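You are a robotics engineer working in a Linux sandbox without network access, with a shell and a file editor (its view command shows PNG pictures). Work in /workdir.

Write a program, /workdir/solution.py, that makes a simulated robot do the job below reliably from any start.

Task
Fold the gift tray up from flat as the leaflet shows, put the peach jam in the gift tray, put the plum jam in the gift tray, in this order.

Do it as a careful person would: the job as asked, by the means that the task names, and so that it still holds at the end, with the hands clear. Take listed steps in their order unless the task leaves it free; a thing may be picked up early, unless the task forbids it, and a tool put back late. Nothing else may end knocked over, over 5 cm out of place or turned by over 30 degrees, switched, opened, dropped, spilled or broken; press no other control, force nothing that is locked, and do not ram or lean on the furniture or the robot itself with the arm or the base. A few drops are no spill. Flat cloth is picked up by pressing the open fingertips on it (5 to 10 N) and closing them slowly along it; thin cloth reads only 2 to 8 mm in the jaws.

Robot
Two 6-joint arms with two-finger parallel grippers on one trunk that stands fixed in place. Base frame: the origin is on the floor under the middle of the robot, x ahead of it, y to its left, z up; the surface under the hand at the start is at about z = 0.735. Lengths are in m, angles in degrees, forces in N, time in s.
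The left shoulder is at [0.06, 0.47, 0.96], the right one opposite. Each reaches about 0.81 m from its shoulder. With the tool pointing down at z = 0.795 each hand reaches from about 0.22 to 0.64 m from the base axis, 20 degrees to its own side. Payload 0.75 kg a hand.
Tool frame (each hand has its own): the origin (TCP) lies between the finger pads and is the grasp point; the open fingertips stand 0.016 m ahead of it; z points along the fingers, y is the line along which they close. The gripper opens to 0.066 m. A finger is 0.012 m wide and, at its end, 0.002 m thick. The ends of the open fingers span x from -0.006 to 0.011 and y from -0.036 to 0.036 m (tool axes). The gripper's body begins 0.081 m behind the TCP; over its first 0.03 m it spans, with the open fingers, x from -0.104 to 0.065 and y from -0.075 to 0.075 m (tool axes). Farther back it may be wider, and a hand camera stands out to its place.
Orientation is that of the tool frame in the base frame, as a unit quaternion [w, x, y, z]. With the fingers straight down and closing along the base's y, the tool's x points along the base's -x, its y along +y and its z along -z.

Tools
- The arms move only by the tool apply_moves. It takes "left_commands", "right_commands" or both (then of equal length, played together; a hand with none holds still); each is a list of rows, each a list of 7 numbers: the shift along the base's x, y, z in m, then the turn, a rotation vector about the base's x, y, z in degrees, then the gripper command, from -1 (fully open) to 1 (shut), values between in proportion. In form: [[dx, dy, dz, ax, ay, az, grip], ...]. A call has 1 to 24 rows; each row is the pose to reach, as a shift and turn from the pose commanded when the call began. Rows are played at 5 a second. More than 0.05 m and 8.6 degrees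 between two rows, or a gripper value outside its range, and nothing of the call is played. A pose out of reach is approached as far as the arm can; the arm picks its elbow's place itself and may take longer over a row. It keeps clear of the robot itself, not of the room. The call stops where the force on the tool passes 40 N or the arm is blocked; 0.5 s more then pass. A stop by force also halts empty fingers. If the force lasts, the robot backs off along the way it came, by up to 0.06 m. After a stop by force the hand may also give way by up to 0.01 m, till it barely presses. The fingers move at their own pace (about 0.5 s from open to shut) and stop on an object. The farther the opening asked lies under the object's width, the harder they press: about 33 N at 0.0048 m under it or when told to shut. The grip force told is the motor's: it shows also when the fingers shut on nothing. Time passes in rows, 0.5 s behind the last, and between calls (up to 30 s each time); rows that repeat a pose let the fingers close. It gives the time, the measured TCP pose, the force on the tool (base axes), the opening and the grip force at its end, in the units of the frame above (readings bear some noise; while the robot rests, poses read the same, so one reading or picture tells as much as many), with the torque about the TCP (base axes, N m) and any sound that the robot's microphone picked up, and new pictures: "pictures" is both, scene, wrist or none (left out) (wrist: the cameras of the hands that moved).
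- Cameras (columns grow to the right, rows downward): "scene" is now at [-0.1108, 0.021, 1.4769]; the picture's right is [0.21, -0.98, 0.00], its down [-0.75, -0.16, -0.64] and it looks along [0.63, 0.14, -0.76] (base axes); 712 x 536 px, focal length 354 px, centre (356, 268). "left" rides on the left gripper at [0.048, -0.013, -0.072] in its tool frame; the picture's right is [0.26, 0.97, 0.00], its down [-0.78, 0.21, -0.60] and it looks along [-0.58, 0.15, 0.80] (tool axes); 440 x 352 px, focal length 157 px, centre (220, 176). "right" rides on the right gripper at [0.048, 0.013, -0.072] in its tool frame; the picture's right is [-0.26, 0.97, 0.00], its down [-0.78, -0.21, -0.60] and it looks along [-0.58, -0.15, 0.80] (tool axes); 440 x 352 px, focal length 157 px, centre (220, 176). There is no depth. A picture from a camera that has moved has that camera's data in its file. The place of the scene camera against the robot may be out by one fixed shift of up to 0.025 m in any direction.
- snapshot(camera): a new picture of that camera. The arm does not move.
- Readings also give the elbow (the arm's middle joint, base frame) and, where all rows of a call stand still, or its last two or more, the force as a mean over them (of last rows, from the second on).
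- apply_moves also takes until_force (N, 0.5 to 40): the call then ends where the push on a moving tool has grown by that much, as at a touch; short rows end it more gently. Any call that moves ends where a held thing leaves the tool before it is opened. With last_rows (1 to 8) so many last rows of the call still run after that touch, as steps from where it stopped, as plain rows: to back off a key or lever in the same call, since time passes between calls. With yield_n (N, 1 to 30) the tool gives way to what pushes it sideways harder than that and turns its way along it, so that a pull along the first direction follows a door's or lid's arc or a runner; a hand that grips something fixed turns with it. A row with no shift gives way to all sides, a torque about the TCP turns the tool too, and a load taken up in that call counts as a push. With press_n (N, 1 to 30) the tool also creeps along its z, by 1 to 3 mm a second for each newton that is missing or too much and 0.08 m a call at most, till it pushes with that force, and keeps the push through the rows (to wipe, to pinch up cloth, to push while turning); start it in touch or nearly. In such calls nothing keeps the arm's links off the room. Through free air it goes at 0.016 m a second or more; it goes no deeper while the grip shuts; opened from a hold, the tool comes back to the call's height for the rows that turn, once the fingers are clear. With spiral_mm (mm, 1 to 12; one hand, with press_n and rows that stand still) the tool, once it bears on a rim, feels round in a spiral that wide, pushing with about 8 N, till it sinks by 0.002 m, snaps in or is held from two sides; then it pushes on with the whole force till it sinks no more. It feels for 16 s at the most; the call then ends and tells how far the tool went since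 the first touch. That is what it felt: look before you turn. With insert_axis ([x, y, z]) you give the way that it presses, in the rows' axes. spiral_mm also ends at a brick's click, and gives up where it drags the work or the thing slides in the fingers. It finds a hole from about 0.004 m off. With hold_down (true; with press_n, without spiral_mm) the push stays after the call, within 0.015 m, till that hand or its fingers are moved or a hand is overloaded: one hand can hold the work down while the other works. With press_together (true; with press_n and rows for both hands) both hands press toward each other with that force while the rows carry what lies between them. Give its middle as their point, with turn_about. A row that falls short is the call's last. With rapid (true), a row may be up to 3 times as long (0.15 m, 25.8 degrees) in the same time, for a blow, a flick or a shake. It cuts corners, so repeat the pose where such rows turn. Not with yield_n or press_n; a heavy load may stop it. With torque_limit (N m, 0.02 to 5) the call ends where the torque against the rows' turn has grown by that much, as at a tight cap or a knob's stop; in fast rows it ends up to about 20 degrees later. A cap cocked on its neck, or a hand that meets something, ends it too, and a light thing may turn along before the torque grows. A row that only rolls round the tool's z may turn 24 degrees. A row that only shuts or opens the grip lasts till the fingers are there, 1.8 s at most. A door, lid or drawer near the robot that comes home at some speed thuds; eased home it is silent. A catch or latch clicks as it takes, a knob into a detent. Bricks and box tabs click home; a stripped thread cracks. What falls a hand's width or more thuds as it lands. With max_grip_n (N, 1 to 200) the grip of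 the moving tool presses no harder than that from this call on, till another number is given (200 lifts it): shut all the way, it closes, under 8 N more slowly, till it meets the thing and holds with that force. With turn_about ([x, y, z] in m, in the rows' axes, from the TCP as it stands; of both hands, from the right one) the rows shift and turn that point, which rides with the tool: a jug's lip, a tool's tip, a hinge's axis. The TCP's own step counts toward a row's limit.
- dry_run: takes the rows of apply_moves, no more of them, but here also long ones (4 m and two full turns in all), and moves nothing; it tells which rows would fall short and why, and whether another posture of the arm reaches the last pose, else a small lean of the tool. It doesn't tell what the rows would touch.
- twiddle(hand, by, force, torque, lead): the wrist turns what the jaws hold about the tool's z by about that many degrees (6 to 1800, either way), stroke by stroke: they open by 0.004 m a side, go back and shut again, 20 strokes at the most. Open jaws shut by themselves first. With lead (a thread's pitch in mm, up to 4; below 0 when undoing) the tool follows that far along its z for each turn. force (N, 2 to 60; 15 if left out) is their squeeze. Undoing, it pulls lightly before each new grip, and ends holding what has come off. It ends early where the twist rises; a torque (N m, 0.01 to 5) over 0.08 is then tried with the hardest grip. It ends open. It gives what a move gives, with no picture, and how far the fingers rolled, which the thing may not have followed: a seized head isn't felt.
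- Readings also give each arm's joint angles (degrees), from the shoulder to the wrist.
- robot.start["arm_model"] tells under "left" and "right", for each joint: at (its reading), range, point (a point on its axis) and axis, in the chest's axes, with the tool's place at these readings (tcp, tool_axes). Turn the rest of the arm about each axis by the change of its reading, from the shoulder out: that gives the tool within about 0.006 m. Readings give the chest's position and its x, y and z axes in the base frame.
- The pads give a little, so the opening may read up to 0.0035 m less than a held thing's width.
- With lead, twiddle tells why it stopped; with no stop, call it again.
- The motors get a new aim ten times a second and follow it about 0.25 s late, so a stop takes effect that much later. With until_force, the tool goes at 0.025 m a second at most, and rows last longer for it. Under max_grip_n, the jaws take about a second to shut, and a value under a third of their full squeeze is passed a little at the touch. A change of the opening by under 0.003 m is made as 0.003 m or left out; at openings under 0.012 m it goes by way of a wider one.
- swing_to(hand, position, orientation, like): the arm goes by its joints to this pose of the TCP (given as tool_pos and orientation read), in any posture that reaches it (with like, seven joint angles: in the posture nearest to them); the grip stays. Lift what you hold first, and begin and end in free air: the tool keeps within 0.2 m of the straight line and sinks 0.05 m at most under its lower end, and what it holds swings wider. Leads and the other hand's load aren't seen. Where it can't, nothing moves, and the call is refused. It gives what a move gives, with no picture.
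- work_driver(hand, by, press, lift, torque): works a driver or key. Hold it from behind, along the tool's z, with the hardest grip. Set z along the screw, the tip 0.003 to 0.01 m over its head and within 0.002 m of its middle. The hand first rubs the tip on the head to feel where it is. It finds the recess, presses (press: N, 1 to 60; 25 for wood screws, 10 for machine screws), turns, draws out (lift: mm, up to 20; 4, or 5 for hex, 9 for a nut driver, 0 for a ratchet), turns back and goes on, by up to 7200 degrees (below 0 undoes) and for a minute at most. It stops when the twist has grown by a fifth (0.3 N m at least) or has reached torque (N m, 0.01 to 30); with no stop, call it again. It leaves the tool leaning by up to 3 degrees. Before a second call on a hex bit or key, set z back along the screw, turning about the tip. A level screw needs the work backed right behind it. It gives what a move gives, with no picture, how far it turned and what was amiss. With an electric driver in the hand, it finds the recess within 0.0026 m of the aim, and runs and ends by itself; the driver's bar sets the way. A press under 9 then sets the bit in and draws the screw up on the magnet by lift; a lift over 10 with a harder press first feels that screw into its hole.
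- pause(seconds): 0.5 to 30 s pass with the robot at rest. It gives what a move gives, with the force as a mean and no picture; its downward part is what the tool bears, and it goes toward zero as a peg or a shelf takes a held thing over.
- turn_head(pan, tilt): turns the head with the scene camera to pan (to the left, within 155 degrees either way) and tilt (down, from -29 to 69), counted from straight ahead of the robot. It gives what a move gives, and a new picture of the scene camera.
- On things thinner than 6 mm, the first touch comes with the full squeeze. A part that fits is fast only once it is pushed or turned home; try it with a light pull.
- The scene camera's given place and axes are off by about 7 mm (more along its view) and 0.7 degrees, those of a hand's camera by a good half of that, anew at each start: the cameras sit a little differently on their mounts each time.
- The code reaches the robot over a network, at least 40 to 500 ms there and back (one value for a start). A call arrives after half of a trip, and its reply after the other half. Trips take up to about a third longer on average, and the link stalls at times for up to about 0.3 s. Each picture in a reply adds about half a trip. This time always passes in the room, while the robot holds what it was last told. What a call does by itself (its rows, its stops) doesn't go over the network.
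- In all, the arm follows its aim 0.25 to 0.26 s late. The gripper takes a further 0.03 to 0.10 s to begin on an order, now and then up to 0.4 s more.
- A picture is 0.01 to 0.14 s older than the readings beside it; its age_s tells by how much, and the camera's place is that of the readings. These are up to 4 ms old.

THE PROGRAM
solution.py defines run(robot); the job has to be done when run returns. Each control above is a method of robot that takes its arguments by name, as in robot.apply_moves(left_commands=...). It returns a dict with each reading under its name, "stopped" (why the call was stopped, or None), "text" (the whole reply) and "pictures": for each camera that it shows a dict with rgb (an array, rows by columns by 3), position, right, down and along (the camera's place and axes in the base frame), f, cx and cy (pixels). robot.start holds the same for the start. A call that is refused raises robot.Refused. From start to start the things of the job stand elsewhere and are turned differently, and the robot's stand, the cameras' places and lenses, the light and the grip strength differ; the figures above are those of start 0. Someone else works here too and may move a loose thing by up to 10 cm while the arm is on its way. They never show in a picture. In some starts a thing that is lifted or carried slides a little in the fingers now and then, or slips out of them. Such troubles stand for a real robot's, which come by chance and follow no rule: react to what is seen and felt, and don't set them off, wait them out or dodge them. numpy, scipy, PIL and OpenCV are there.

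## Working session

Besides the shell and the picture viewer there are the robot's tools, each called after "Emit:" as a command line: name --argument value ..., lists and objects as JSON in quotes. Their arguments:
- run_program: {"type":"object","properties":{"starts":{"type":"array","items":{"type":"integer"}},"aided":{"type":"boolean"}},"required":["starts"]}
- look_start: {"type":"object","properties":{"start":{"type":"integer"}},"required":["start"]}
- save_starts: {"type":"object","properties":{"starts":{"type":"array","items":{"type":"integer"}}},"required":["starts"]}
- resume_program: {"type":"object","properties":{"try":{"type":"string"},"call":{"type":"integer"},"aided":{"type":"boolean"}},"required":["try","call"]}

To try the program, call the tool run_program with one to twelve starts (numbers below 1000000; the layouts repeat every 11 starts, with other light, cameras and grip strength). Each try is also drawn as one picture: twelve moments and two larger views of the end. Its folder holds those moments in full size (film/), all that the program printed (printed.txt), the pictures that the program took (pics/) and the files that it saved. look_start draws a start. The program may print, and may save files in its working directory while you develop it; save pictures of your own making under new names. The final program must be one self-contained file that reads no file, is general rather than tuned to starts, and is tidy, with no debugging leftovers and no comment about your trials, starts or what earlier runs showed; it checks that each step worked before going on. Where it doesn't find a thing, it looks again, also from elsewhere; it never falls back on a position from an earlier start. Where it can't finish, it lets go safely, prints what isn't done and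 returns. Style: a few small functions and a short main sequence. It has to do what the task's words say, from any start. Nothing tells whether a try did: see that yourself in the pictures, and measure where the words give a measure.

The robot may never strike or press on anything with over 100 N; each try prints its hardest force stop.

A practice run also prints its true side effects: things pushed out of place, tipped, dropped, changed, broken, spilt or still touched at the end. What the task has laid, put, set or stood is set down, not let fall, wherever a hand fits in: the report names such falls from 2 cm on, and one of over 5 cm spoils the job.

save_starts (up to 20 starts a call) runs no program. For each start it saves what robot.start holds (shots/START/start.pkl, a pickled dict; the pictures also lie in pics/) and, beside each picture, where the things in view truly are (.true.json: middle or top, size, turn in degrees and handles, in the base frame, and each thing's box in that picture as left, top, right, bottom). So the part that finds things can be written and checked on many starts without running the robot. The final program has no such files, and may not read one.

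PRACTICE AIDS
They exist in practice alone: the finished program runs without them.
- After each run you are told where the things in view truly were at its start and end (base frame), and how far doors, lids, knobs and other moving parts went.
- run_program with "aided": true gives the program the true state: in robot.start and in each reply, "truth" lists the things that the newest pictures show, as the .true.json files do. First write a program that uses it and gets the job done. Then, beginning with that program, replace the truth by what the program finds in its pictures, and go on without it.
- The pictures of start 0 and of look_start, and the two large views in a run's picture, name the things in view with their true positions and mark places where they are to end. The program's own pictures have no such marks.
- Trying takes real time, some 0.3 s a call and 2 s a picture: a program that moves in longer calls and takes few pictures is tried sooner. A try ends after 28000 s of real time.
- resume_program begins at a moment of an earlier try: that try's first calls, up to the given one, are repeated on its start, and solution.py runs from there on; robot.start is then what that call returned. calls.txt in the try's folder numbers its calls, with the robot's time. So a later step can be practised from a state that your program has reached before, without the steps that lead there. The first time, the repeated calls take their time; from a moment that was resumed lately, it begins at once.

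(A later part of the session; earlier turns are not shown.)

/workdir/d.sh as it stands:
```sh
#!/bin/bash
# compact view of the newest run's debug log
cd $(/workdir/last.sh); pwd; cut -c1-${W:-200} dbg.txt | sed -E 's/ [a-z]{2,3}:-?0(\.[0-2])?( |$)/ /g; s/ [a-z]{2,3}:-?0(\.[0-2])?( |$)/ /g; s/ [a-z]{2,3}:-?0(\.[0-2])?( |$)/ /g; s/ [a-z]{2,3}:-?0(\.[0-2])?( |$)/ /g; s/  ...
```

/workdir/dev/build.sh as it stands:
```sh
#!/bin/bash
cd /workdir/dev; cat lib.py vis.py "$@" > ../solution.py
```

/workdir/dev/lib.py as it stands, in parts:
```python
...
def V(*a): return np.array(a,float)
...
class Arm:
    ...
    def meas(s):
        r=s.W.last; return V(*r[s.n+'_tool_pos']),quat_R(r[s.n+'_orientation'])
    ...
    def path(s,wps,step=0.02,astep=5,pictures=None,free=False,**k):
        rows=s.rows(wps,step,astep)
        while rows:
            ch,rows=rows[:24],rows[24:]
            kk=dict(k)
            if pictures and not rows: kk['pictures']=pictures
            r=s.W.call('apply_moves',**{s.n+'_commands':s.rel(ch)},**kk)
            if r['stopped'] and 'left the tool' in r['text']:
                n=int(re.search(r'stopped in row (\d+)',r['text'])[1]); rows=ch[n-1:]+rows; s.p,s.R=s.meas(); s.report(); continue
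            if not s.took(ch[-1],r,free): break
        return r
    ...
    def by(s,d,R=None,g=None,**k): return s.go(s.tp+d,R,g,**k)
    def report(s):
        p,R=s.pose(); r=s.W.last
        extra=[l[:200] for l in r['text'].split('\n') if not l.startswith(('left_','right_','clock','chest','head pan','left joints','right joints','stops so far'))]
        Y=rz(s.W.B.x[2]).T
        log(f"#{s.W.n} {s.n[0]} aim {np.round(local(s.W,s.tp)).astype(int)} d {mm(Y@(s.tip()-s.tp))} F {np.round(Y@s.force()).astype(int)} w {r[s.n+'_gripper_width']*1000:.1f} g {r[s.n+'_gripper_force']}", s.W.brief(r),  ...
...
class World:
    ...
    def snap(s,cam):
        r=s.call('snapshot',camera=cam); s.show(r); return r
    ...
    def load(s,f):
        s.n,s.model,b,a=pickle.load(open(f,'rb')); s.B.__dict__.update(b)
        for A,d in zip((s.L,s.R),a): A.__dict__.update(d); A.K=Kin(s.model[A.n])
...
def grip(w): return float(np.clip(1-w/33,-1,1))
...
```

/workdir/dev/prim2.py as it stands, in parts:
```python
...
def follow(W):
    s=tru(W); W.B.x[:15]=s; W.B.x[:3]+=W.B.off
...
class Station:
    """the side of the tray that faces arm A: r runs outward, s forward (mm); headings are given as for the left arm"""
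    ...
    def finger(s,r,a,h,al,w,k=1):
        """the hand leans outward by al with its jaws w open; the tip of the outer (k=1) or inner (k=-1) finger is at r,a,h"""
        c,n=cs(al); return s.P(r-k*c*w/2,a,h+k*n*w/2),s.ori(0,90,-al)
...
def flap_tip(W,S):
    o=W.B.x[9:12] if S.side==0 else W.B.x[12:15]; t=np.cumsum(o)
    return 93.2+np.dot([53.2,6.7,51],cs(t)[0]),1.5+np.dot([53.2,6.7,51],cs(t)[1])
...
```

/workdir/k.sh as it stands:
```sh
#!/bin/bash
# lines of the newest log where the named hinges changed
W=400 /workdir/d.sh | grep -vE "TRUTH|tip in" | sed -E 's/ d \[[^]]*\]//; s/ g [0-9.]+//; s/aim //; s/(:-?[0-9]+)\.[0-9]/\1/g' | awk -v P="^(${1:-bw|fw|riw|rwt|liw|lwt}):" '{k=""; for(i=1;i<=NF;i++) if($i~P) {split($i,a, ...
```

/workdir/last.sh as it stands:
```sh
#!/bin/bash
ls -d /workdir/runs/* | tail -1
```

Emit:
resume_program --try "062_start0" --call 96 --aided true

```text
start 0: the program ran to its end; ended at 378 s after 75 calls; force stops 0; side effects: gift tray back is still touched; picture: runs/063_start0/film.png
truly, at the start (base frame, m): gift tray middle [0.42, -0.012, 0.736], turned -66.0 degrees; peach jam middle [0.559, 0.241, 0.782], turned 71.0 degrees; gift tray inside top [0.423, -0.01, 0.738], turned -66.0 degrees; plum jam middle [0.461, 0.292, 0.782], turned 51.0 degrees; gift tray front wall middle [0.344, -0.047, 0.736], turned to -0.0 degrees (shut 90.0, open 0.0); gift tray right front ear middle [0.393, -0.15, 0.736], turned to -0.0 degrees (shut 90.0, open 0.0); gift tray left front ear middle [0.298, 0.058, 0.736], turned to -0.0 degrees (shut 90.0, open 0.0); gift tray right outer wall middle [0.469, -0.121, 0.736], turned to 0.0 degrees (shut 90.0, open 0.0); gift tray left outer wall middle [0.37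, 0.097, 0.736], turned to 0.0 degrees (shut 90.0, open 0.0); gift tray right wall top middle [0.482, -0.148, 0.736], turned to -0.0 degrees (shut 90.0, open 0.0); gift tray back wall middle [0.495, 0.022, 0.736], turned to -0.0 degrees (shut 90.0, open 0.0); gift tray left wall top middle [0.358, 0.124, 0.736], turned to -0.0 degrees (shut 90.0, open 0.0); gift tray right inner wall middle [0.494, -0.175, 0.736], turned to -0.0 degrees (shut 90.0, open 0.0); gift tray right back ear middle [0.542, -0.083, 0.736], turned to -0.0 degrees (shut 90.0, open 0.0); gift tray left back ear middle [0.447, 0.126, 0.736], turned to 0.0 degrees (shut 90.0, open 0.0); gift tray left inner wall middle [0.345, 0.151, 0.736], turned to -0.0 degrees (shut 90.0, open 0.0)
truly, at the end (base frame, m): gift tray middle [0.342, -0.1, 0.737], turned 91.0 degrees; peach jam middle [0.559, 0.241, 0.782], turned 71.0 degrees; gift tray inside top [0.338, -0.1, 0.738], turned 91.0 degrees; plum jam middle [0.461, 0.292, 0.782], turned 51.0 degrees; gift tray right inner wall middle [0.341, 0.003, 0.8], turned to 35.7 degrees (shut 90.0, open 0.0); gift tray back wall middle [0.286, -0.101, 0.763], turned to 90.3 degrees (shut 90.0, open 0.0); gift tray right wall top middle [0.34, 0.025, 0.782], turned to 56.0 degrees (shut 90.0, open 0.0); gift tray left back ear middle [0.312, -0.195, 0.762], turned to 77.6 degrees (shut 90.0, open 0.0); gift tray right front ear middle [0.375, -0.007, 0.763], turned to 83.8 degrees (shut 90.0, open 0.0); gift tray right outer wall middle [0.341, 0.01, 0.757], turned to 51.7 degrees (shut 90.0, open 0.0); gift tray right back ear middle [0.309, -0.009, 0.762], turned to 87.0 degrees (shut 90.0, open 0.0); gift tray left front ear middle [0.377, -0.192, 0.763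], turned to 82.6 degrees (shut 90.0, open 0.0); gift tray left outer wall middle [0.344, -0.22, 0.737], turned to 0.5 degrees (shut 90.0, open 0.0); gift tray front wall middle [0.401, -0.099, 0.763], turned to 86.3 degrees (shut 90.0, open 0.0); gift tray left wall top middle [0.345, -0.25, 0.737], turned to -0.1 degrees (shut 90.0, open 0.0); gift tray left inner wall middle [0.345, -0.279, 0.737], turned to -0.0 degrees (shut 90.0, open 0.0)
truly, parts that move: gift tray front wall turns from 90 (shut) to 0 (open) degrees: -0 at the start, -0 to 149.5 on the way, 86.3 at the end; gift tray right front ear turns from 90 (shut) to 0 (open) degrees: -0 at the start, -39.1 to 143 on the way, 83.8 at the end; gift tray left front ear turns from 90 (shut) to 0 (open) degrees: -0 at the start, -39.1 to 143.4 on the way, 82.6 at the end; gift tray right outer wall turns from 90 (shut) to 0 (open) degrees: 0 at the start, 0 to 90.5 on the way, 51.7 at the end; gift tray left outer wall turns from 90 (shut) to 0 (open) degrees: 0 at the start, 0 to 0.9 on the way, 0.5 at the end; gift tray right wall top turns from 90 (shut) to 0 (open) degrees: -0 at the start, -0.2 to 99.5 on the way, 56 at the end; gift tray back wall turns from 90 (shut) to 0 (open) degrees: -0 at the start, -0 to 147 on the way, 90.3 at the end; gift tray left wall top turns from 90 (shut) to 0 (open) degrees: -0 at the start, -0.2 to -0 on the way, -0.1 at the end
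```

```bash
cd /workdir; C=230 ./k.sh | sed -E 's/ [lr][bf]e:[-0-9.]+//g'
```

```text
#97 r [-10 0 20] F [2 -2 4] w 40.0 | [348 -98] 91 bw:76 fw:88
#98 r [-10 0 4] F [-2 2 16] w 65.6 | [349 -97] 91 bw:76 fw:86
#100 l [113 23 25] F [11 9 4] w 0.0 | [350 -97] 91 bw:85 fw:86
#103 l [113 23 75] F [1 1 -6] w 0.0 | [350 -97] 91 bw:82 fw:86
#105 l [113 -23 25] F [11 8 5] w 0.0 | [350 -97] 91 bw:82 fw:87
#106 l [64 -25 25] F [15 10 3] w 0.0 | [350 -97] 91 bw:82 fw:85
#108 l [113 -23 75] F [1 1 -8] w 0.0 | [350 -97] 91 bw:82 fw:82
 LOOK ('left', 'right', 'scene') 592 787 [340.2 -101.7] 89.9 w+:83~0 w-:83~0 e++:80~1 e+-:82~1 e-+:-12~1 e--:-18~1 [0.1 -0.4 -0.2 2.3 -1. 0.6] [-0.7 -0. -0.2 0. 2.1 2.9]
#115 l [15 0 20] F [1 0 4] w 40.0 | [340 -99] 90 bw:82 fw:82
#118 r [-113 23 25] F [-6 7 4] w 0.0 | [340 -99] 90 bw:84 fw:82
#121 r [-113 23 75] F [0 2 -8] w 0.0 | [340 -99] 90 bw:82 fw:82
#123 r [-113 -23 25] F [5 -10 -6] w 0.0 | [340 -99] 90 bw:82 fw:87
#124 r [-64 -25 25] F [-8 9 3] w 0.0 | [340 -99] 90 bw:82 fw:81
#125 r [-64 -25 25] F [-5 5 2] w 0.0 | [340 -99] 90 bw:82 fw:80
 LOOK ('left', 'right', 'scene') 456 561 [343.6 -101.9] 89.5 w+:83~1 w-:80~1 e++:80~1 e+-:82~2 e-+:78~1 e--:83~1 [0.1 -0.4 -0.2 2.2 -0.7 0.6] [-0.7 -0.1 -0.3 0.2 1.9 3.]
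#133 r [-30 -60 25] F [2 -3 3] w 40.4 | [344 -99] 90 bw:82 fw:79
#135 r [-30 -56 25] F [-1 0 5] w 2.0 | [343 -99] 90 bw:82 fw:89
#139 r [-30 57 25] F [-7 6 3] w 2.4 | [343 -99] 91 bw:89 fw:88
#140 r [-30 56 55] F [-1 2 -9] w 1.6 | [342 -101] 90 tilt14 bw:76 fw:88
#144 r [-30 57 25] F [-2 1 15] w 1.6 | [343 -100] 91 bw:90 fw:88 riw:2 row:6 rwt:2
#145 l [155 12 54] F [2 1 -7] w 66.0 | [343 -101] 91 bw:90 fw:88 riw:7 row:14 rwt:8
#146 l [133 12 80] F [4 1 -6] w 66.0 | [343 -101] 91 bw:88 fw:88 riw:11 row:29 rwt:12
#147 l [104 12 96] F [11 7 1] w 66.0 | [343 -101] 91 bw:89 fw:86 riw:7 row:53 rwt:8
#148 l [72 12 100] F [12 7 1] w 66.0 | [343 -101] 91 bw:89 fw:85 riw:5 row:77 rwt:7
#150 l [61 12 99] F [12 7 2] w 66.0 | [343 -101] 91 bw:90 fw:85 riw:4 row:87 rwt:5
#151 l [54 12 98] F [-1 -3 6] w 58.0 | [343 -101] 91 bw:90 fw:85 riw:9 row:90 rwt:12
#152 l [43 12 91] F [14 8 4] w 52.4 | [343 -101] 91 bw:90 fw:85 riw:12 row:90 rwt:36
#154 l [134 12 139] F [-11 -8 -4] w 66.0 | [343 -101] 90 bw:90 fw:85 riw:1 row:50 rwt:17
#156 l [137 0 65] F [8 7 3] w 60.0 | [343 -101] 90 bw:90 fw:84 riw:1 row:69 rwt:19
#158 l [93 0 60] F [13 8 4] w 59.6 | [343 -101] 90 bw:90 fw:84 riw:9 row:90 rwt:41
#159 l [79 0 50] F [9 4 6] w 56.8 | [343 -101] 90 bw:90 fw:84 riw:9 row:90 rwt:69
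#160 l [73 0 39] F [11 6 5] w 56.8 | [343 -101] 90 bw:90 fw:84 riw:9 row:90 rwt:92
#161 l [73 0 31] F [11 6 6] w 51.2 | [343 -101] 90 bw:90 fw:86 riw:20 row:90 rwt:98
#162 l [77 0 24] F [11 7 4] w 43.2 | [343 -101] 90 bw:90 fw:86 riw:37 row:90 rwt:99
#163 l [81 0 18] F [12 8 6] w 32.0 | [343 -101] 90 bw:90 fw:86 riw:53 row:90 rwt:99
#164 l [86 0 15] F [11 8 4] w 23.2 | [343 -101] 90 bw:90 fw:86 riw:62 row:88 rwt:97
#166 l [90 0 15] F [10 7 2] w 22.8 | [342 -100] 91 bw:90 fw:86 riw:63 row:88 rwt:96
#167 l [90 0 15] F [0 2 5] w 21.6 | [342 -100] 91 bw:90 fw:86 riw:67 row:88 rwt:94
#169 l [90 0 15] F [10 6 4] w 39.6 | [342 -100] 91 bw:90 fw:86 riw:60 row:88 rwt:92
#170 l [90 0 80] F [1 1 -6] w 39.6 | [342 -100] 91 bw:90 fw:86 riw:35 row:51 rwt:56
171 378.1 s snapshot
```

```bash
cd /workdir/dev; cat > e41.py <<'E'
def run(robot):
    W=World(robot); L,R=W.L,W.R; B=W.B
    W.load('/workdir/runs/063_start0/state162.pkl'); follow(W); S=Station(W,L); A=L
    f=lambda r,h,al,w,N=0:(*S.finger(r,0,h,al,w,-1),grip(w),V(0,0,-N))
    g=lambda w,al=-12,N=3:(*S.finger(95+40*np.tan(np.radians(-al)),0,17,al,w),grip(w),V(0,0,-N))
    A.path([f(60,22,6,40,4)]); A.path([f(64,13,-6,37,3)])
    for w in(36,32,28,24,20,16,12): A.path([g(w)]*2)
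    for al in(-8,-4,0): A.path([g(6,al)]*2)
    W.snap('left')
    A.path([(A.tp,None,grip(40))]*2,max_grip_n=200); A.by(V(0,0,.065))
E
./build.sh prim.py prim2.py e41.py
```

```text
(no output)
```

Emit:
resume_program --try "063_start0" --call 162 --aided true

```text
start 0: the program crashed; ended at 371 s after 2 calls; force stops 0; side effects: gift tray back is still touched; gift tray right inner is still touched; picture: runs/064_start0/film.png
truly, at the start (base frame, m): gift tray middle [0.42, -0.012, 0.736], turned -66.0 degrees; peach jam middle [0.559, 0.241, 0.782], turned 71.0 degrees; gift tray inside top [0.423, -0.01, 0.738], turned -66.0 degrees; plum jam middle [0.461, 0.292, 0.782], turned 51.0 degrees; gift tray front wall middle [0.344, -0.047, 0.736], turned to -0.0 degrees (shut 90.0, open 0.0); gift tray right front ear middle [0.393, -0.15, 0.736], turned to -0.0 degrees (shut 90.0, open 0.0); gift tray left front ear middle [0.298, 0.058, 0.736], turned to -0.0 degrees (shut 90.0, open 0.0); gift tray right outer wall middle [0.469, -0.121, 0.736], turned to 0.0 degrees (shut 90.0, open 0.0); gift tray left outer wall middle [0.37, 0.097, 0.736], turned to 0.0 degrees (shut 90.0, open 0.0); gift tray right wall top middle [0.482, -0.148, 0.736], turned to -0.0 degrees (shut 90.0, open 0.0); gift tray back wall middle [0.495, 0.022, 0.736], turned to -0.0 degrees (shut 90.0, open 0.0); gift tray left wall top middle [0.358, 0.124, 0.736], turned to -0.0 degrees (shut 90.0, open 0.0); gift tray right inner wall middle [0.494, -0.175, 0.736], turned to -0.0 degrees (shut 90.0, open 0.0); gift tray right back ear middle [0.542, -0.083, 0.736], turned to -0.0 degrees (shut 90.0, open 0.0); gift tray left back ear middle [0.447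, 0.126, 0.736], turned to 0.0 degrees (shut 90.0, open 0.0); gift tray left inner wall middle [0.345, 0.151, 0.736], turned to -0.0 degrees (shut 90.0, open 0.0)
truly, at the end (base frame, m): gift tray middle [0.343, -0.101, 0.736], turned 90.0 degrees; peach jam middle [0.559, 0.241, 0.782], turned 71.0 degrees; gift tray inside top [0.339, -0.101, 0.738], turned 90.0 degrees; plum jam middle [0.461, 0.292, 0.782], turned 51.0 degrees; gift tray right inner wall middle [0.343, -0.025, 0.765], turned to 55.4 degrees (shut 90.0, open 0.0); gift tray right outer wall middle [0.342, -0.008, 0.763], turned to 90.4 degrees (shut 90.0, open 0.0); gift tray right wall top middle [0.342, -0.011, 0.789], turned to 99.1 degrees (shut 90.0, open 0.0); gift tray right front ear middle [0.376, -0.01, 0.763], turned to 89.8 degrees (shut 90.0, open 0.0); gift tray right back ear middle [0.311, -0.011, 0.762], turned to 89.8 degrees (shut 90.0, open 0.0); gift tray back wall middle [0.287, -0.101, 0.763], turned to 90.2 degrees (shut 90.0, open 0.0); gift tray front wall middle [0.401, -0.1, 0.763], turned to 86.4 degrees (shut 90.0, open 0.0); gift tray left front ear middle [0.377, -0.193, 0.763], turned to 82.6 degrees (shut 90.0, open 0.0); gift tray left outer wall middle [0.344, -0.221, 0.737], turned to 0.4 degrees (shut 90.0, open 0.0); gift tray left wall top middle [0.344, -0.251, 0.737], turned to -0.1 degrees (shut 90.0, open 0.0); gift tray left inner wall middle [0.345, -0.28, 0.737], turned to -0.0 degrees (shut 90.0, open 0.0); small jam board middle [0.51, 0.267, 0.741], turned 63.0 degrees
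truly, parts that move: gift tray front wall turns from 90 (shut) to 0 (open) degrees: -0 at the start, -0 to 89.7 on the way, 86.4 at the end; gift tray right front ear turns from 90 (shut) to 0 (open) degrees: -0 at the start, -17.7 to 143 on the way, 89.8 at the end; gift tray left front ear turns from 90 (shut) to 0 (open) degrees: -0 at the start, -17.7 to 143.4 on the way, 82.6 at the end; gift tray right outer wall turns from 90 (shut) to 0 (open) degrees: 0 at the start, 0 to 90.5 on the way, 90.4 at the end; gift tray left outer wall turns from 90 (shut) to 0 (open) degrees: 0 at the start, 0 to 0.7 on the way, 0.4 at the end; gift tray right wall top turns from 90 (shut) to 0 (open) degrees: -0 at the start, -0.2 to 99.6 on the way, 99.1 at the end; gift tray back wall turns from 90 (shut) to 0 (open) degrees: -0 at the start, -0 to 90.4 on the way, 90.2 at the end; gift tray left wall top turns from 90 (shut) to 0 (open) degrees: -0 at the start, -0.2 to -0 on the way, -0.1 at the end
Traceback (most recent call last):
  File "solution.py", line 618, in run
    for w in(36,32,28,24,20,16,12): A.path([g(w)]*2)
                                    ~~~~~~^^^^^^^^^^
  File "solution.py", line 99, in path
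    rows=s.rows(wps,step,astep)
  File "solution.py", line 81, in rows
    if e>1e-3: log('  UNREACHABLE',s.n,mm(pi),round(e,4),q1); raise RuntimeError('unreachable')
                                                              ^^^^^^^^^^^^^^^^^^^^^^^^^^^^^^^^^
RuntimeError: unreachable
```

```bash
cd /workdir; W=330 ./d.sh | sed -E 's/ [lr][bf]e:[-0-9.]+//g'
```

```text
/workdir/runs/064_start0
#163 l aim [80 0 20] d [0.9 1.4 -3.6] F [14 9 4] w 40.4 g 1.0 | [343 -101] 90 bw:90.2 fw:86.4 riw:45.7 row:90.4 rwt:99.6
#164 l aim [82 0 15] d [0.7 1.2 -3.1] F [19 11 4] w 37.6 g 0.9 | [343 -101] 90 bw:90.2 fw:86.4 riw:55.3 row:90.4 rwt:99.1
 UNREACHABLE left [343.3 -18. 748.3] 0.0536 [61.7785 70. 21.2685 -5.721 95.4487 61.2244]
164 371.4 s apply_moves
    rows=s.rows(wps,step,astep)
  File "solution.py", line 81, in rows
    if e>1e-3: log('  UNREACHABLE',s.n,mm(pi),round(e,4),q1); raise RuntimeError('unreachable')
                                                              ^^^^^^^^^^^^^^^^^^^^^^^^^^^^^^^^^
RuntimeError: unreachable
```

```bash
cd /workdir/dev; cat > e41.py <<'E'
def run(robot):
    W=World(robot); L,R=W.L,W.R; B=W.B
    W.load('/workdir/runs/063_start0/state154.pkl'); follow(W); A=L; H=R
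    A.by(V(0,.05,0)); p=H.tp+V(-.01,.05,0)
    H.path([(H.tp,None,1,V(0,0,0),'soft'),(H.tp+V(0,0,.003),None,1),(p+V(0,0,.003),None,1),(p,None,1),(p,None,1,V(0,0,-14),'soft')]); follow(W); S=Station(W,L)
    f=lambda r,h,al,w,N=0:(*S.finger(r,0,h,al,w,-1),grip(w),V(0,0,-N)); r,h=flap_tip(W,S)
    A.path([f(max(r,135)+14,h+15,35,60),f(max(r,135)+14,80,35,60)],free=True)
    A.path([f(112,82,35,60),f(88,82,35,60),f(68,77,35,60),f(55,66,34,58,2),f(49,53,30,56,4),f(50,41,24,51,5),f(56,30,17,43,5)],step=.012)
    g=lambda w,al=-12,N=3:(*S.finger(95+40*np.tan(np.radians(-al)),0,17,al,w),grip(w),V(0,0,-N))
    A.path([f(60,22,6,40,4)]); A.path([f(64,13,-6,37,3)])
    for w in(36,32,28,24,20,16,12): A.path([g(w)]*2)
    for al in(-8,-4,0): A.path([g(6,al)]*2)
    W.snap('left')
    A.path([(A.tp,None,grip(40))]*2,max_grip_n=200); A.by(V(0,0,.065))
E
./build.sh prim.py prim2.py e41.py
```

```text
(no output)
```

Emit:
resume_program --try "063_start0" --call 154 --aided true

```text
start 0: the program ran to its end; ended at 389 s after 23 calls; force stops 0; side effects: gift tray back is still touched; picture: runs/065_start0/film.png
truly, at the start (base frame, m): gift tray middle [0.42, -0.012, 0.736], turned -66.0 degrees; peach jam middle [0.559, 0.241, 0.782], turned 71.0 degrees; gift tray inside top [0.423, -0.01, 0.738], turned -66.0 degrees; plum jam middle [0.461, 0.292, 0.782], turned 51.0 degrees; gift tray front wall middle [0.344, -0.047, 0.736], turned to -0.0 degrees (shut 90.0, open 0.0); gift tray right front ear middle [0.393, -0.15, 0.736], turned to -0.0 degrees (shut 90.0, open 0.0); gift tray left front ear middle [0.298, 0.058, 0.736], turned to -0.0 degrees (shut 90.0, open 0.0); gift tray right outer wall middle [0.469, -0.121, 0.736], turned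 to 0.0 degrees (shut 90.0, open 0.0); gift tray left outer wall middle [0.37, 0.097, 0.736], turned to 0.0 degrees (shut 90.0, open 0.0); gift tray right wall top middle [0.482, -0.148, 0.736], turned to -0.0 degrees (shut 90.0, open 0.0); gift tray back wall middle [0.495, 0.022, 0.736], turned to -0.0 degrees (shut 90.0, open 0.0); gift tray left wall top middle [0.358, 0.124, 0.736], turned to -0.0 degrees (shut 90.0, open 0.0); gift tray right inner wall middle [0.494, -0.175, 0.736], turned to -0.0 degrees (shut 90.0, open 0.0); gift tray right back ear middle [0.542, -0.083, 0.736], turned to -0.0 degrees (shut 90.0, open 0.0); gift tray left back ear middle [0.447, 0.126, 0.736], turned to 0.0 degrees (shut 90.0, open 0.0); gift tray left inner wall middle [0.345, 0.151, 0.736], turned to -0.0 degrees (shut 90.0, open 0.0)
truly, at the end (base frame, m): gift tray middle [0.336, -0.048, 0.738], turned 90.0 degrees; peach jam middle [0.559, 0.241, 0.782], turned 71.0 degrees; gift tray inside top [0.332, -0.049, 0.74], turned 90.0 degrees; plum jam middle [0.461, 0.292, 0.782], turned 51.0 degrees; gift tray back wall middle [0.279, -0.049, 0.765], turned to 90.0 degrees (shut 90.0, open 0.0); gift tray right inner wall middle [0.335, 0.049, 0.793], turned to 64.7 degrees (shut 90.0, open 0.0); gift tray right wall top middle [0.335, 0.076, 0.786], turned to 54.2 degrees (shut 90.0, open 0.0); gift tray right outer wall middle [0.335, 0.061, 0.762], turned to 51.9 degrees (shut 90.0, open 0.0); gift tray right back ear middle [0.303, 0.042, 0.765], turned to 86.7 degrees (shut 90.0, open 0.0); gift tray left outer wall middle [0.336, -0.168, 0.736], turned to 1.1 degrees (shut 90.0, open 0.0); gift tray left front ear middle [0.37, -0.142, 0.763], turned to 82.5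 degrees (shut 90.0, open 0.0); gift tray front wall middle [0.394, -0.049, 0.765], turned to 86.0 degrees (shut 90.0, open 0.0); gift tray left wall top middle [0.336, -0.198, 0.737], turned to 0.0 degrees (shut 90.0, open 0.0); gift tray left inner wall middle [0.336, -0.228, 0.737], turned to -0.0 degrees (shut 90.0, open 0.0); small jam board middle [0.51, 0.267, 0.741], turned 63.0 degrees
truly, parts that move: gift tray front wall turns from 90 (shut) to 0 (open) degrees: -0 at the start, -0 to 89.7 on the way, 86 at the end; gift tray right front ear turns from 90 (shut) to 0 (open) degrees: -0 at the start, -17.7 to 143 on the way, 83.7 at the end; gift tray left front ear turns from 90 (shut) to 0 (open) degrees: -0 at the start, -17.7 to 143.4 on the way, 82.5 at the end; gift tray right outer wall turns from 90 (shut) to 0 (open) degrees: 0 at the start, 0 to 90.5 on the way, 51.9 at the end; gift tray left outer wall turns from 90 (shut) to 0 (open) degrees: 0 at the start, 0 to 1.4 on the way, 1.1 at the end; gift tray right wall top turns from 90 (shut) to 0 (open) degrees: -0 at the start, -0.2 to 99.1 on the way, 54.2 at the end; gift tray back wall turns from 90 (shut) to 0 (open) degrees: -0 at the start, -0 to 90.4 on the way, 90 at the end; gift tray left wall top turns from 90 (shut) to 0 (open) degrees: -0 at the start, -0.2 to -0 on the way, 0 at the end
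```

```bash
cd /workdir; W=330 ./d.sh | sed -E 's/ [lr][bf]e:[-0-9.]+//g'
```

```text
/workdir/runs/065_start0
#155 l aim [186 12 139] d [-1.9 0.3 1.] F [-10 -8 -2] w 66.0 g 0.1 | [343 -101] 90 bw:90.2 fw:85.9 riw:1.5 row:50.2 rwt:17.9
#156 r aim [22 67 25] d [0.7 -1. -0.3] F [2 -3 18] w 1.6 g 32.8 | [333 -50] 90 bw:90.3 fw:85.8 riw:1.4 row:49.1 rwt:17.9
#157 l aim [188 0 63] d [-0.3 -1.7 2.4] F [-1 -2 3] w 60.0 g 0.0 | [333 -50] 90 bw:90.3 fw:85.8 riw:1.4 row:49.1 rwt:17.8
#158 l aim [77 0 24] d [1.3 0.6 -2.6] F [9 7 5] w 43.2 g 1.1 | [333 -50] 90 bw:90.2 fw:85.5 riw:37.1 row:90.4 rwt:97.7
#159 l aim [80 0 20] d [0.7 0.9 -2.1] F [10 6 5] w 40.4 g 1.2 | [333 -50] 90 bw:90.2 fw:85.9 riw:45.5 row:90.4 rwt:98.9
#160 l aim [82 0 15] d [0.2 1.2 -2.7] F [13 9 5] w 37.6 g 0.4 | [333 -50] 90 bw:90.2 fw:86.1 riw:55.4 row:90.3 rwt:99
#161 l aim [86 0 13] d [-1.2 1.2 -1.1] F [13 8 4] w 37.6 g 0.9 | [333 -50] 90 bw:90.2 fw:86.1 riw:58.4 row:90.3 rwt:99.1
#162 l aim [88 0 14] d [-3.6 1.9 -1.9] F [-20 -10 -5] w 32.4 g 2.1 | [333 -50] 90 bw:90.2 fw:86.2 riw:61.7 row:88.9 rwt:98
#163 l aim [88 0 14] d [-0.6 1.9 -1.5] F [-1 -1 1] w 29.2 g 0.1 | [333 -49] 91 bw:90.2 fw:86.2 riw:77.9 row:88.7 rwt:86.7 stopped in row 2 (left hand): the held thing left the tool; the commanded pose is now the measured one
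#164 l aim [90 0 14] d [-3.1 1.3 1.1] F [0 3 -6] w 29.2 g 1.1 | [333 -49] 91 bw:90.2 fw:86.2 riw:76.2 row:88.6 rwt:86.7
#165 l aim [90 0 14] d [-3.1 -0.6 3.1] F [2 1 2] w 23.2 g 4.0 | [334 -49] 90 bw:90.2 fw:86.2 riw:85.8 row:90.5 rwt:79.8 stopped in row 2 (left hand): the held thing left the tool; the commanded pose is now the measured one
#166 l aim [92 0 14] d [-4.2 -1.3 3.3] F [-20 -10 -6] w 23.2 g 3.1 | [334 -49] 90 tilt1 bw:90.2 fw:86.2 riw:85.9 row:89.8 rwt:80.4
#167 l aim [92 0 14] d [-2. -1.8 4.4] F [1 1 0] w 18.4 g 3.8 | [335 -49] 90 tilt1 bw:90.3 fw:86.1 riw:98.9 row:90.1 rwt:72.6 stopped in row 2 (left hand): the held thing left the tool; the commanded pose is now the measured one
#168 l aim [94 0 15] d [-3.8 -1.4 4.1] F [-15 -7 -7] w 18.4 g 3.5 | [335 -48] 90 tilt1 bw:90.4 fw:86.1 riw:99.1 row:90 rwt:72.6
#169 l aim [94 0 15] d [-1.2 -2.1 5.4] F [0 0 0] w 16.8 g 0.0 | [335 -48] 90 tilt1 bw:90.3 fw:86.1 riw:107.6 row:89.7 rwt:70.2 stopped in row 2 (left hand): the held thing left the tool; the commanded pose is now the measured one
#170 l aim [96 0 15] d [-2.7 -1.7 5.2] F [-1 0 -5] w 16.8 g 0.1 | [335 -48] 90 tilt1 bw:90.2 fw:86.1 riw:107.6 row:89.7 rwt:70.1
#171 l aim [98 0 16] d [-5.2 -2.2 5.7] F [-16 -9 -6] w 10.4 g 24.2 | [335 -48] 90 tilt1 bw:90.1 fw:86.1 low:1.3 riw:110.3 row:90.5 rwt:69.8
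#172 l aim [98 0 17] d [-5. -1.4 5.4] F [-17 -10 0] w 8.8 g 18.7 | [335 -48] 90 tilt1 bw:90.1 fw:86.1 low:1.4 riw:115.7 row:90.4 rwt:64.1
#173 l aim [95 0 17] d [-2.9 -2. 5.2] F [-15 -10 0] w 8.4 g 18.3 | [335 -48] 90 tilt1 bw:90.1 fw:86.1 low:1.3 riw:116.9 row:90.3 rwt:62.8
#174 l aim [92 0 17] d [-1.3 -3. 4.7] F [-13 -9 -1] w 8.4 g 17.6 | [336 -49] 90 tilt1 bw:90.1 fw:86.1 low:1.2 riw:117.5 row:90.4 rwt:62.1
 TRUTH | [336 -49] 90 tilt1 bw:90.1 fw:86.1 low:1.2 riw:117.5 row:90.4 rwt:62.1
#176 l aim [92 0 17] d [-4.2 -3.1 7.8] F [-8 -5 -6] w 40.8 g 0.2 | [336 -49] 90 tilt1 bw:90.1 fw:86.1 riw:88.5 row:87.2 rwt:63.7
#177 l aim [92 0 82] d [-5. -3.3 9.8] F [1 0 -7] w 40.4 g 0.1 | [336 -48] 90 tilt1 bw:90 fw:86 riw:64.7 row:51.9 rwt:54.2
177 389.3 s apply_moves
```

```bash
cd /workdir/dev; python3 - <<'E'
s=open('lib.py').read()
s=s.replace("rows=ch[n-1:]+rows; s.p,s.R=s.meas(); s.report(); continue","rows=ch[n-1:]+rows; s.p,s.R=ch[n-1][:2]; s.report(); continue")
open('lib.py','w').write(s)
E
cat > e42.py <<'E'
def run(robot):
    W=World(robot); L,R=W.L,W.R; B=W.B
    W.load('/workdir/runs/065_start0/state161.pkl'); follow(W); S=Station(W,L); A=L
    g=lambda w,al=-12,N=3,h=17:(*S.finger(95+40*np.tan(np.radians(-al)),0,h,al,w),grip(w),V(0,0,-N))
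    A.path([g(w) for w in (32,28,24,21,18,17)])
    p=lambda h,al,N=0:(*S.finger(90,0,h,al,0),1,V(0,0,-N))
    A.path([(*S.finger(90,0,22,-3,0),grip(15)),(*S.finger(90,0,36,2,0),grip(15))])
    A.path([p(36,2)]*2,max_grip_n=5)
    for h,N in((32,4),(26,6),(20,6),(14,6)): A.path([(*p(h,2,N),'soft')]*2)
    for al in(-3,-8,-13): A.path([p(14,al,3)]*2,max_grip_n=15)
    W.snap('left')
    A.path([(A.tp,None,grip(40))]*2,max_grip_n=200); A.by(V(0,0,.065))
E
./build.sh prim.py prim2.py e42.py
```

```text
(no output)
```

Emit:
resume_program --try "065_start0" --call 161 --aided true

```text
start 0: the program ran to its end; ended at 388 s after 13 calls; force stops 0; side effects: gift tray back is still touched; picture: runs/066_start0/film.png
truly, at the start (base frame, m): gift tray middle [0.42, -0.012, 0.736], turned -66.0 degrees; peach jam middle [0.559, 0.241, 0.782], turned 71.0 degrees; gift tray inside top [0.423, -0.01, 0.738], turned -66.0 degrees; plum jam middle [0.461, 0.292, 0.782], turned 51.0 degrees; gift tray front wall middle [0.344, -0.047, 0.736], turned to -0.0 degrees (shut 90.0, open 0.0); gift tray right front ear middle [0.393, -0.15, 0.736], turned to -0.0 degrees (shut 90.0, open 0.0); gift tray left front ear middle [0.298, 0.058, 0.736], turned to -0.0 degrees (shut 90.0, open 0.0); gift tray right outer wall middle [0.469, -0.121, 0.736], turned to 0.0 degrees (shut 90.0, open 0.0); gift tray left outer wall middle [0.37, 0.097, 0.736], turned to 0.0 degrees (shut 90.0, open 0.0); gift tray right wall top middle [0.482, -0.148, 0.736], turned to -0.0 degrees (shut 90.0, open 0.0); gift tray back wall middle [0.495, 0.022, 0.736], turned to -0.0 degrees (shut 90.0, open 0.0); gift tray left wall top middle [0.358, 0.124, 0.736],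 turned to -0.0 degrees (shut 90.0, open 0.0); gift tray right inner wall middle [0.494, -0.175, 0.736], turned to -0.0 degrees (shut 90.0, open 0.0); gift tray right back ear middle [0.542, -0.083, 0.736], turned to -0.0 degrees (shut 90.0, open 0.0); gift tray left back ear middle [0.447, 0.126, 0.736], turned to 0.0 degrees (shut 90.0, open 0.0); gift tray left inner wall middle [0.345, 0.151, 0.736], turned to -0.0 degrees (shut 90.0, open 0.0)
truly, at the end (base frame, m): gift tray middle [0.334, -0.051, 0.737], turned 90.0 degrees; peach jam middle [0.559, 0.241, 0.782], turned 71.0 degrees; gift tray inside top [0.33, -0.051, 0.738], turned 90.0 degrees; plum jam middle [0.461, 0.292, 0.782], turned 51.0 degrees; gift tray right wall top middle [0.334, 0.039, 0.79], turned to 84.3 degrees (shut 90.0, open 0.0); gift tray back wall middle [0.277, -0.051, 0.763], turned to 90.2 degrees (shut 90.0, open 0.0); gift tray right inner wall middle [0.334, 0.035, 0.764], turned to 94.9 degrees (shut 90.0, open 0.0); gift tray right outer wall middle [0.334, 0.042, 0.763], turned to 89.5 degrees (shut 90.0, open 0.0); gift tray right back ear middle [0.302, 0.039, 0.762], turned to 89.5 degrees (shut 90.0, open 0.0); gift tray left front ear middle [0.366, -0.144, 0.763], turned to 82.5 degrees (shut 90.0, open 0.0); gift tray left outer wall middle [0.333, -0.171, 0.737], turned to 0.5 degrees (shut 90.0, open 0.0); gift tray front wall middle [0.391, -0.051, 0.763], turned to 88.2 degrees (shut 90.0, open 0.0); gift tray left wall top middle [0.333, -0.201, 0.737], turned to -0.1 degrees (shut 90.0, open 0.0); gift tray left inner wall middle [0.333, -0.23, 0.737], turned to -0.0 degrees (shut 90.0, open 0.0); small jam board middle [0.51, 0.267, 0.741], turned 63.0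 degrees
truly, parts that move: gift tray front wall turns from 90 (shut) to 0 (open) degrees: -0 at the start, -0 to 88.2 on the way, 88.2 at the end; gift tray right front ear turns from 90 (shut) to 0 (open) degrees: -0 at the start, -0 to -0 on the way, -0 at the end; gift tray left front ear turns from 90 (shut) to 0 (open) degrees: -0 at the start, -0 to 82.6 on the way, 82.5 at the end; gift tray right outer wall turns from 90 (shut) to 0 (open) degrees: 0 at the start, 0 to 90.5 on the way, 89.5 at the end; gift tray left outer wall turns from 90 (shut) to 0 (open) degrees: 0 at the start, 0 to 0.5 on the way, 0.5 at the end; gift tray right wall top turns from 90 (shut) to 0 (open) degrees: -0 at the start, -0 to 99.1 on the way, 84.3 at the end; gift tray back wall turns from 90 (shut) to 0 (open) degrees: -0 at the start, -0 to 90.3 on the way, 90.2 at the end; gift tray left wall top turns from 90 (shut) to 0 (open) degrees: -0 at the start, -0.1 to -0 on the way, -0.1 at the end
```

```bash
cd /workdir; W=330 ./d.sh | sed -E 's/ [lr][bf]e:[-0-9.]+//g'
```

```text
/workdir/runs/066_start0
#162 l aim [95 0 15] d [-1.3 0.5 -4.3] F [-19 -9 -6] w 18.8 g 1.9 | [334 -51] 90 bw:90.2 fw:87.8 riw:99.6 row:89.6 rwt:80.7 heard: click, click
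#163 l aim [90 0 36] d [0.2 0.1 -1.7] F [-14 -9 -4] w 14.8 g 0.0 | [333 -50] 90 bw:90.2 fw:88 riw:98.1 row:89.5 rwt:81
#164 l aim [90 0 36] d [-0.3 1. -1.] F [-7 -2 -1] w 9.2 g 6.2 | [333 -50] 90 bw:90.2 fw:88 riw:99.3 row:89.6 rwt:81.1
#165 l aim [90 0 32] d [-0.2 0.3 2.8] F [6 4 12] w 9.2 g 6.4 | [333 -50] 90 bw:90.2 fw:88 riw:99.3 row:89.6 rwt:81.1
#166 l aim [90 0 26] d [0.3 0.1 0.5] F [4 3 10] w 9.6 g 5.8 | [333 -50] 90 bw:90.2 fw:88 riw:97.7 row:89.6 rwt:82.7
#167 l aim [90 0 20] d [0.3 -0.1 1.3] F [2 3 11] w 9.6 g 6.1 | [333 -50] 90 bw:90.2 fw:88.1 riw:97.2 row:89.6 rwt:83.2
#168 l aim [90 0 14] d [0.2 -0.1 1.8] F [1 1 10] w 9.6 g 5.8 | [333 -50] 90 bw:90.2 fw:88.1 riw:96.4 row:89.6 rwt:84.1
#169 l aim [90 0 14] d [0.4 -0.4 0.3] F [15 8 8] w 8.8 g 13.8 | [333 -50] 90 bw:90.2 fw:88.1 riw:96.4 row:90.4 rwt:84.1
#170 l aim [90 0 14] d [0.8 -0.3 0.1] F [16 9 8] w 9.6 g 16.5 | [333 -50] 90 bw:90.2 fw:88.1 riw:96.3 row:90.5 rwt:84.2
#171 l aim [90 0 14] d [1.5 -2.1 -0.2] F [10 3 9] w 13.2 g 17.1 | [334 -51] 90 bw:90.2 fw:88.2 riw:96 row:90.5 rwt:84.5
 TRUTH | [334 -51] 90 bw:90.2 fw:88.2 riw:96 row:90.5 rwt:84.5
#173 l aim [90 0 14] d [0.7 0.7 -3.1] F [16 9 3] w 40.4 g 0.0 | [334 -51] 90 bw:90.2 fw:88.2 riw:94.9 row:89.5 rwt:84.3
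#174 l aim [90 0 79] d [-0.1 1.4 -2.8] F [1 1 -6] w 40.4 g 0.1 | [334 -51] 90 bw:90.2 fw:88.2 riw:94.9 row:89.5 rwt:84.3
174 388.3 s apply_moves
```

```bash
cd /workdir; ls; ls dev; wc -l dev/*.py; cat dev/build.sh; cat d.sh k.sh
```

```text
d.sh
dev
k.sh
last.sh
mont.py
pics
runs
shots
solution.py
start0
build.sh
col.py
des.py
des2.py
des3.py
des4.py
des5.py
des6.py
des7.py
des8.py
des9.py
e1.py
e10.py
e11.py
e12.py
e13.py
e14.py
e15.py
e16.py
e17.py
e18.py
e19.py
e2.py
e20.py
e21.py
e22.py
e23.py
e24.py
e25.py
e26.py
e27.py
e28.py
e29.py
e3.py
e30.py
e31.py
e32.py
e33.py
e34.py
e35.py
e36.py
e37.py
e38.py
e39.py
e4.py
e40.py
e41.py
e42.py
e5.py
e6.py
e7.py
e8.py
e9.py
fr.py
fr2.py
fr3.py
id1.py
lib.py
plot.py
prim.py
prim2.py
reach.py
rect.py
t1.py
t2.py
t3.py
vis.py
   45 dev/col.py
   27 dev/des.py
   19 dev/des2.py
   24 dev/des3.py
   17 dev/des4.py
    6 dev/des5.py
    7 dev/des6.py
   12 dev/des7.py
   14 dev/des8.py
   21 dev/des9.py
   11 dev/e1.py
   10 dev/e10.py
   24 dev/e11.py
   12 dev/e12.py
   38 dev/e13.py
    9 dev/e14.py
   28 dev/e15.py
   13 dev/e16.py
   12 dev/e17.py
    9 dev/e18.py
   10 dev/e19.py
   20 dev/e2.py
   17 dev/e20.py
    7 dev/e21.py
   15 dev/e22.py
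    4 dev/e23.py
   20 dev/e24.py
    9 dev/e25.py
    4 dev/e26.py
    7 dev/e27.py
   10 dev/e28.py
    4 dev/e29.py
   21 dev/e3.py
    7 dev/e30.py
    7 dev/e31.py
    4 dev/e32.py
    9 dev/e33.py
   13 dev/e34.py
    4 dev/e35.py
    9 dev/e36.py
   12 dev/e37.py
   10 dev/e38.py
   16 dev/e39.py
   17 dev/e4.py
   10 dev/e40.py
   14 dev/e41.py
   12 dev/e42.py
   19 dev/e5.py
   26 dev/e6.py
   16 dev/e7.py
   16 dev/e8.py
   17 dev/e9.py
   20 dev/fr.py
   24 dev/fr2.py
   13 dev/fr3.py
   24 dev/id1.py
  184 dev/lib.py
   11 dev/plot.py
   44 dev/prim.py
  164 dev/prim2.py
   14 dev/reach.py
   29 dev/rect.py
   25 dev/t1.py
   17 dev/t2.py
   16 dev/t3.py
  219 dev/vis.py
 1548 total
#!/bin/bash
cd /workdir/dev; cat lib.py vis.py "$@" > ../solution.py
#!/bin/bash
# compact view of the newest run's debug log
cd $(/workdir/last.sh); pwd; cut -c1-${W:-200} dbg.txt | sed -E 's/ [a-z]{2,3}:-?0(\.[0-2])?( |$)/ /g; s/ [a-z]{2,3}:-?0(\.[0-2])?( |$)/ /g; s/ [a-z]{2,3}:-?0(\.[0-2])?( |$)/ /g; s/ [a-z]{2,3}:-?0(\.[0-2])?( |$)/ /g; s/ +/ /g; s/\[ /[/g; s/ \]/]/g' | grep -E "${1:-.}"; tail -1 calls.txt; tail -5 printed.txt
#!/bin/bash
# lines of the newest log where the named hinges changed
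W=400 /workdir/d.sh | grep -vE "TRUTH|tip in" | sed -E 's/ d \[[^]]*\]//; s/ g [0-9.]+//; s/aim //; s/(:-?[0-9]+)\.[0-9]/\1/g' | awk -v P="^(${1:-bw|fw|riw|rwt|liw|lwt}):" '{k=""; for(i=1;i<=NF;i++) if($i~P) {split($i,a,":"); k=k int(a[2]/3)}; if(k!=p||$0~/stopped|click|Error/) print; p=k}' | cut -c1-${C:-170}
```

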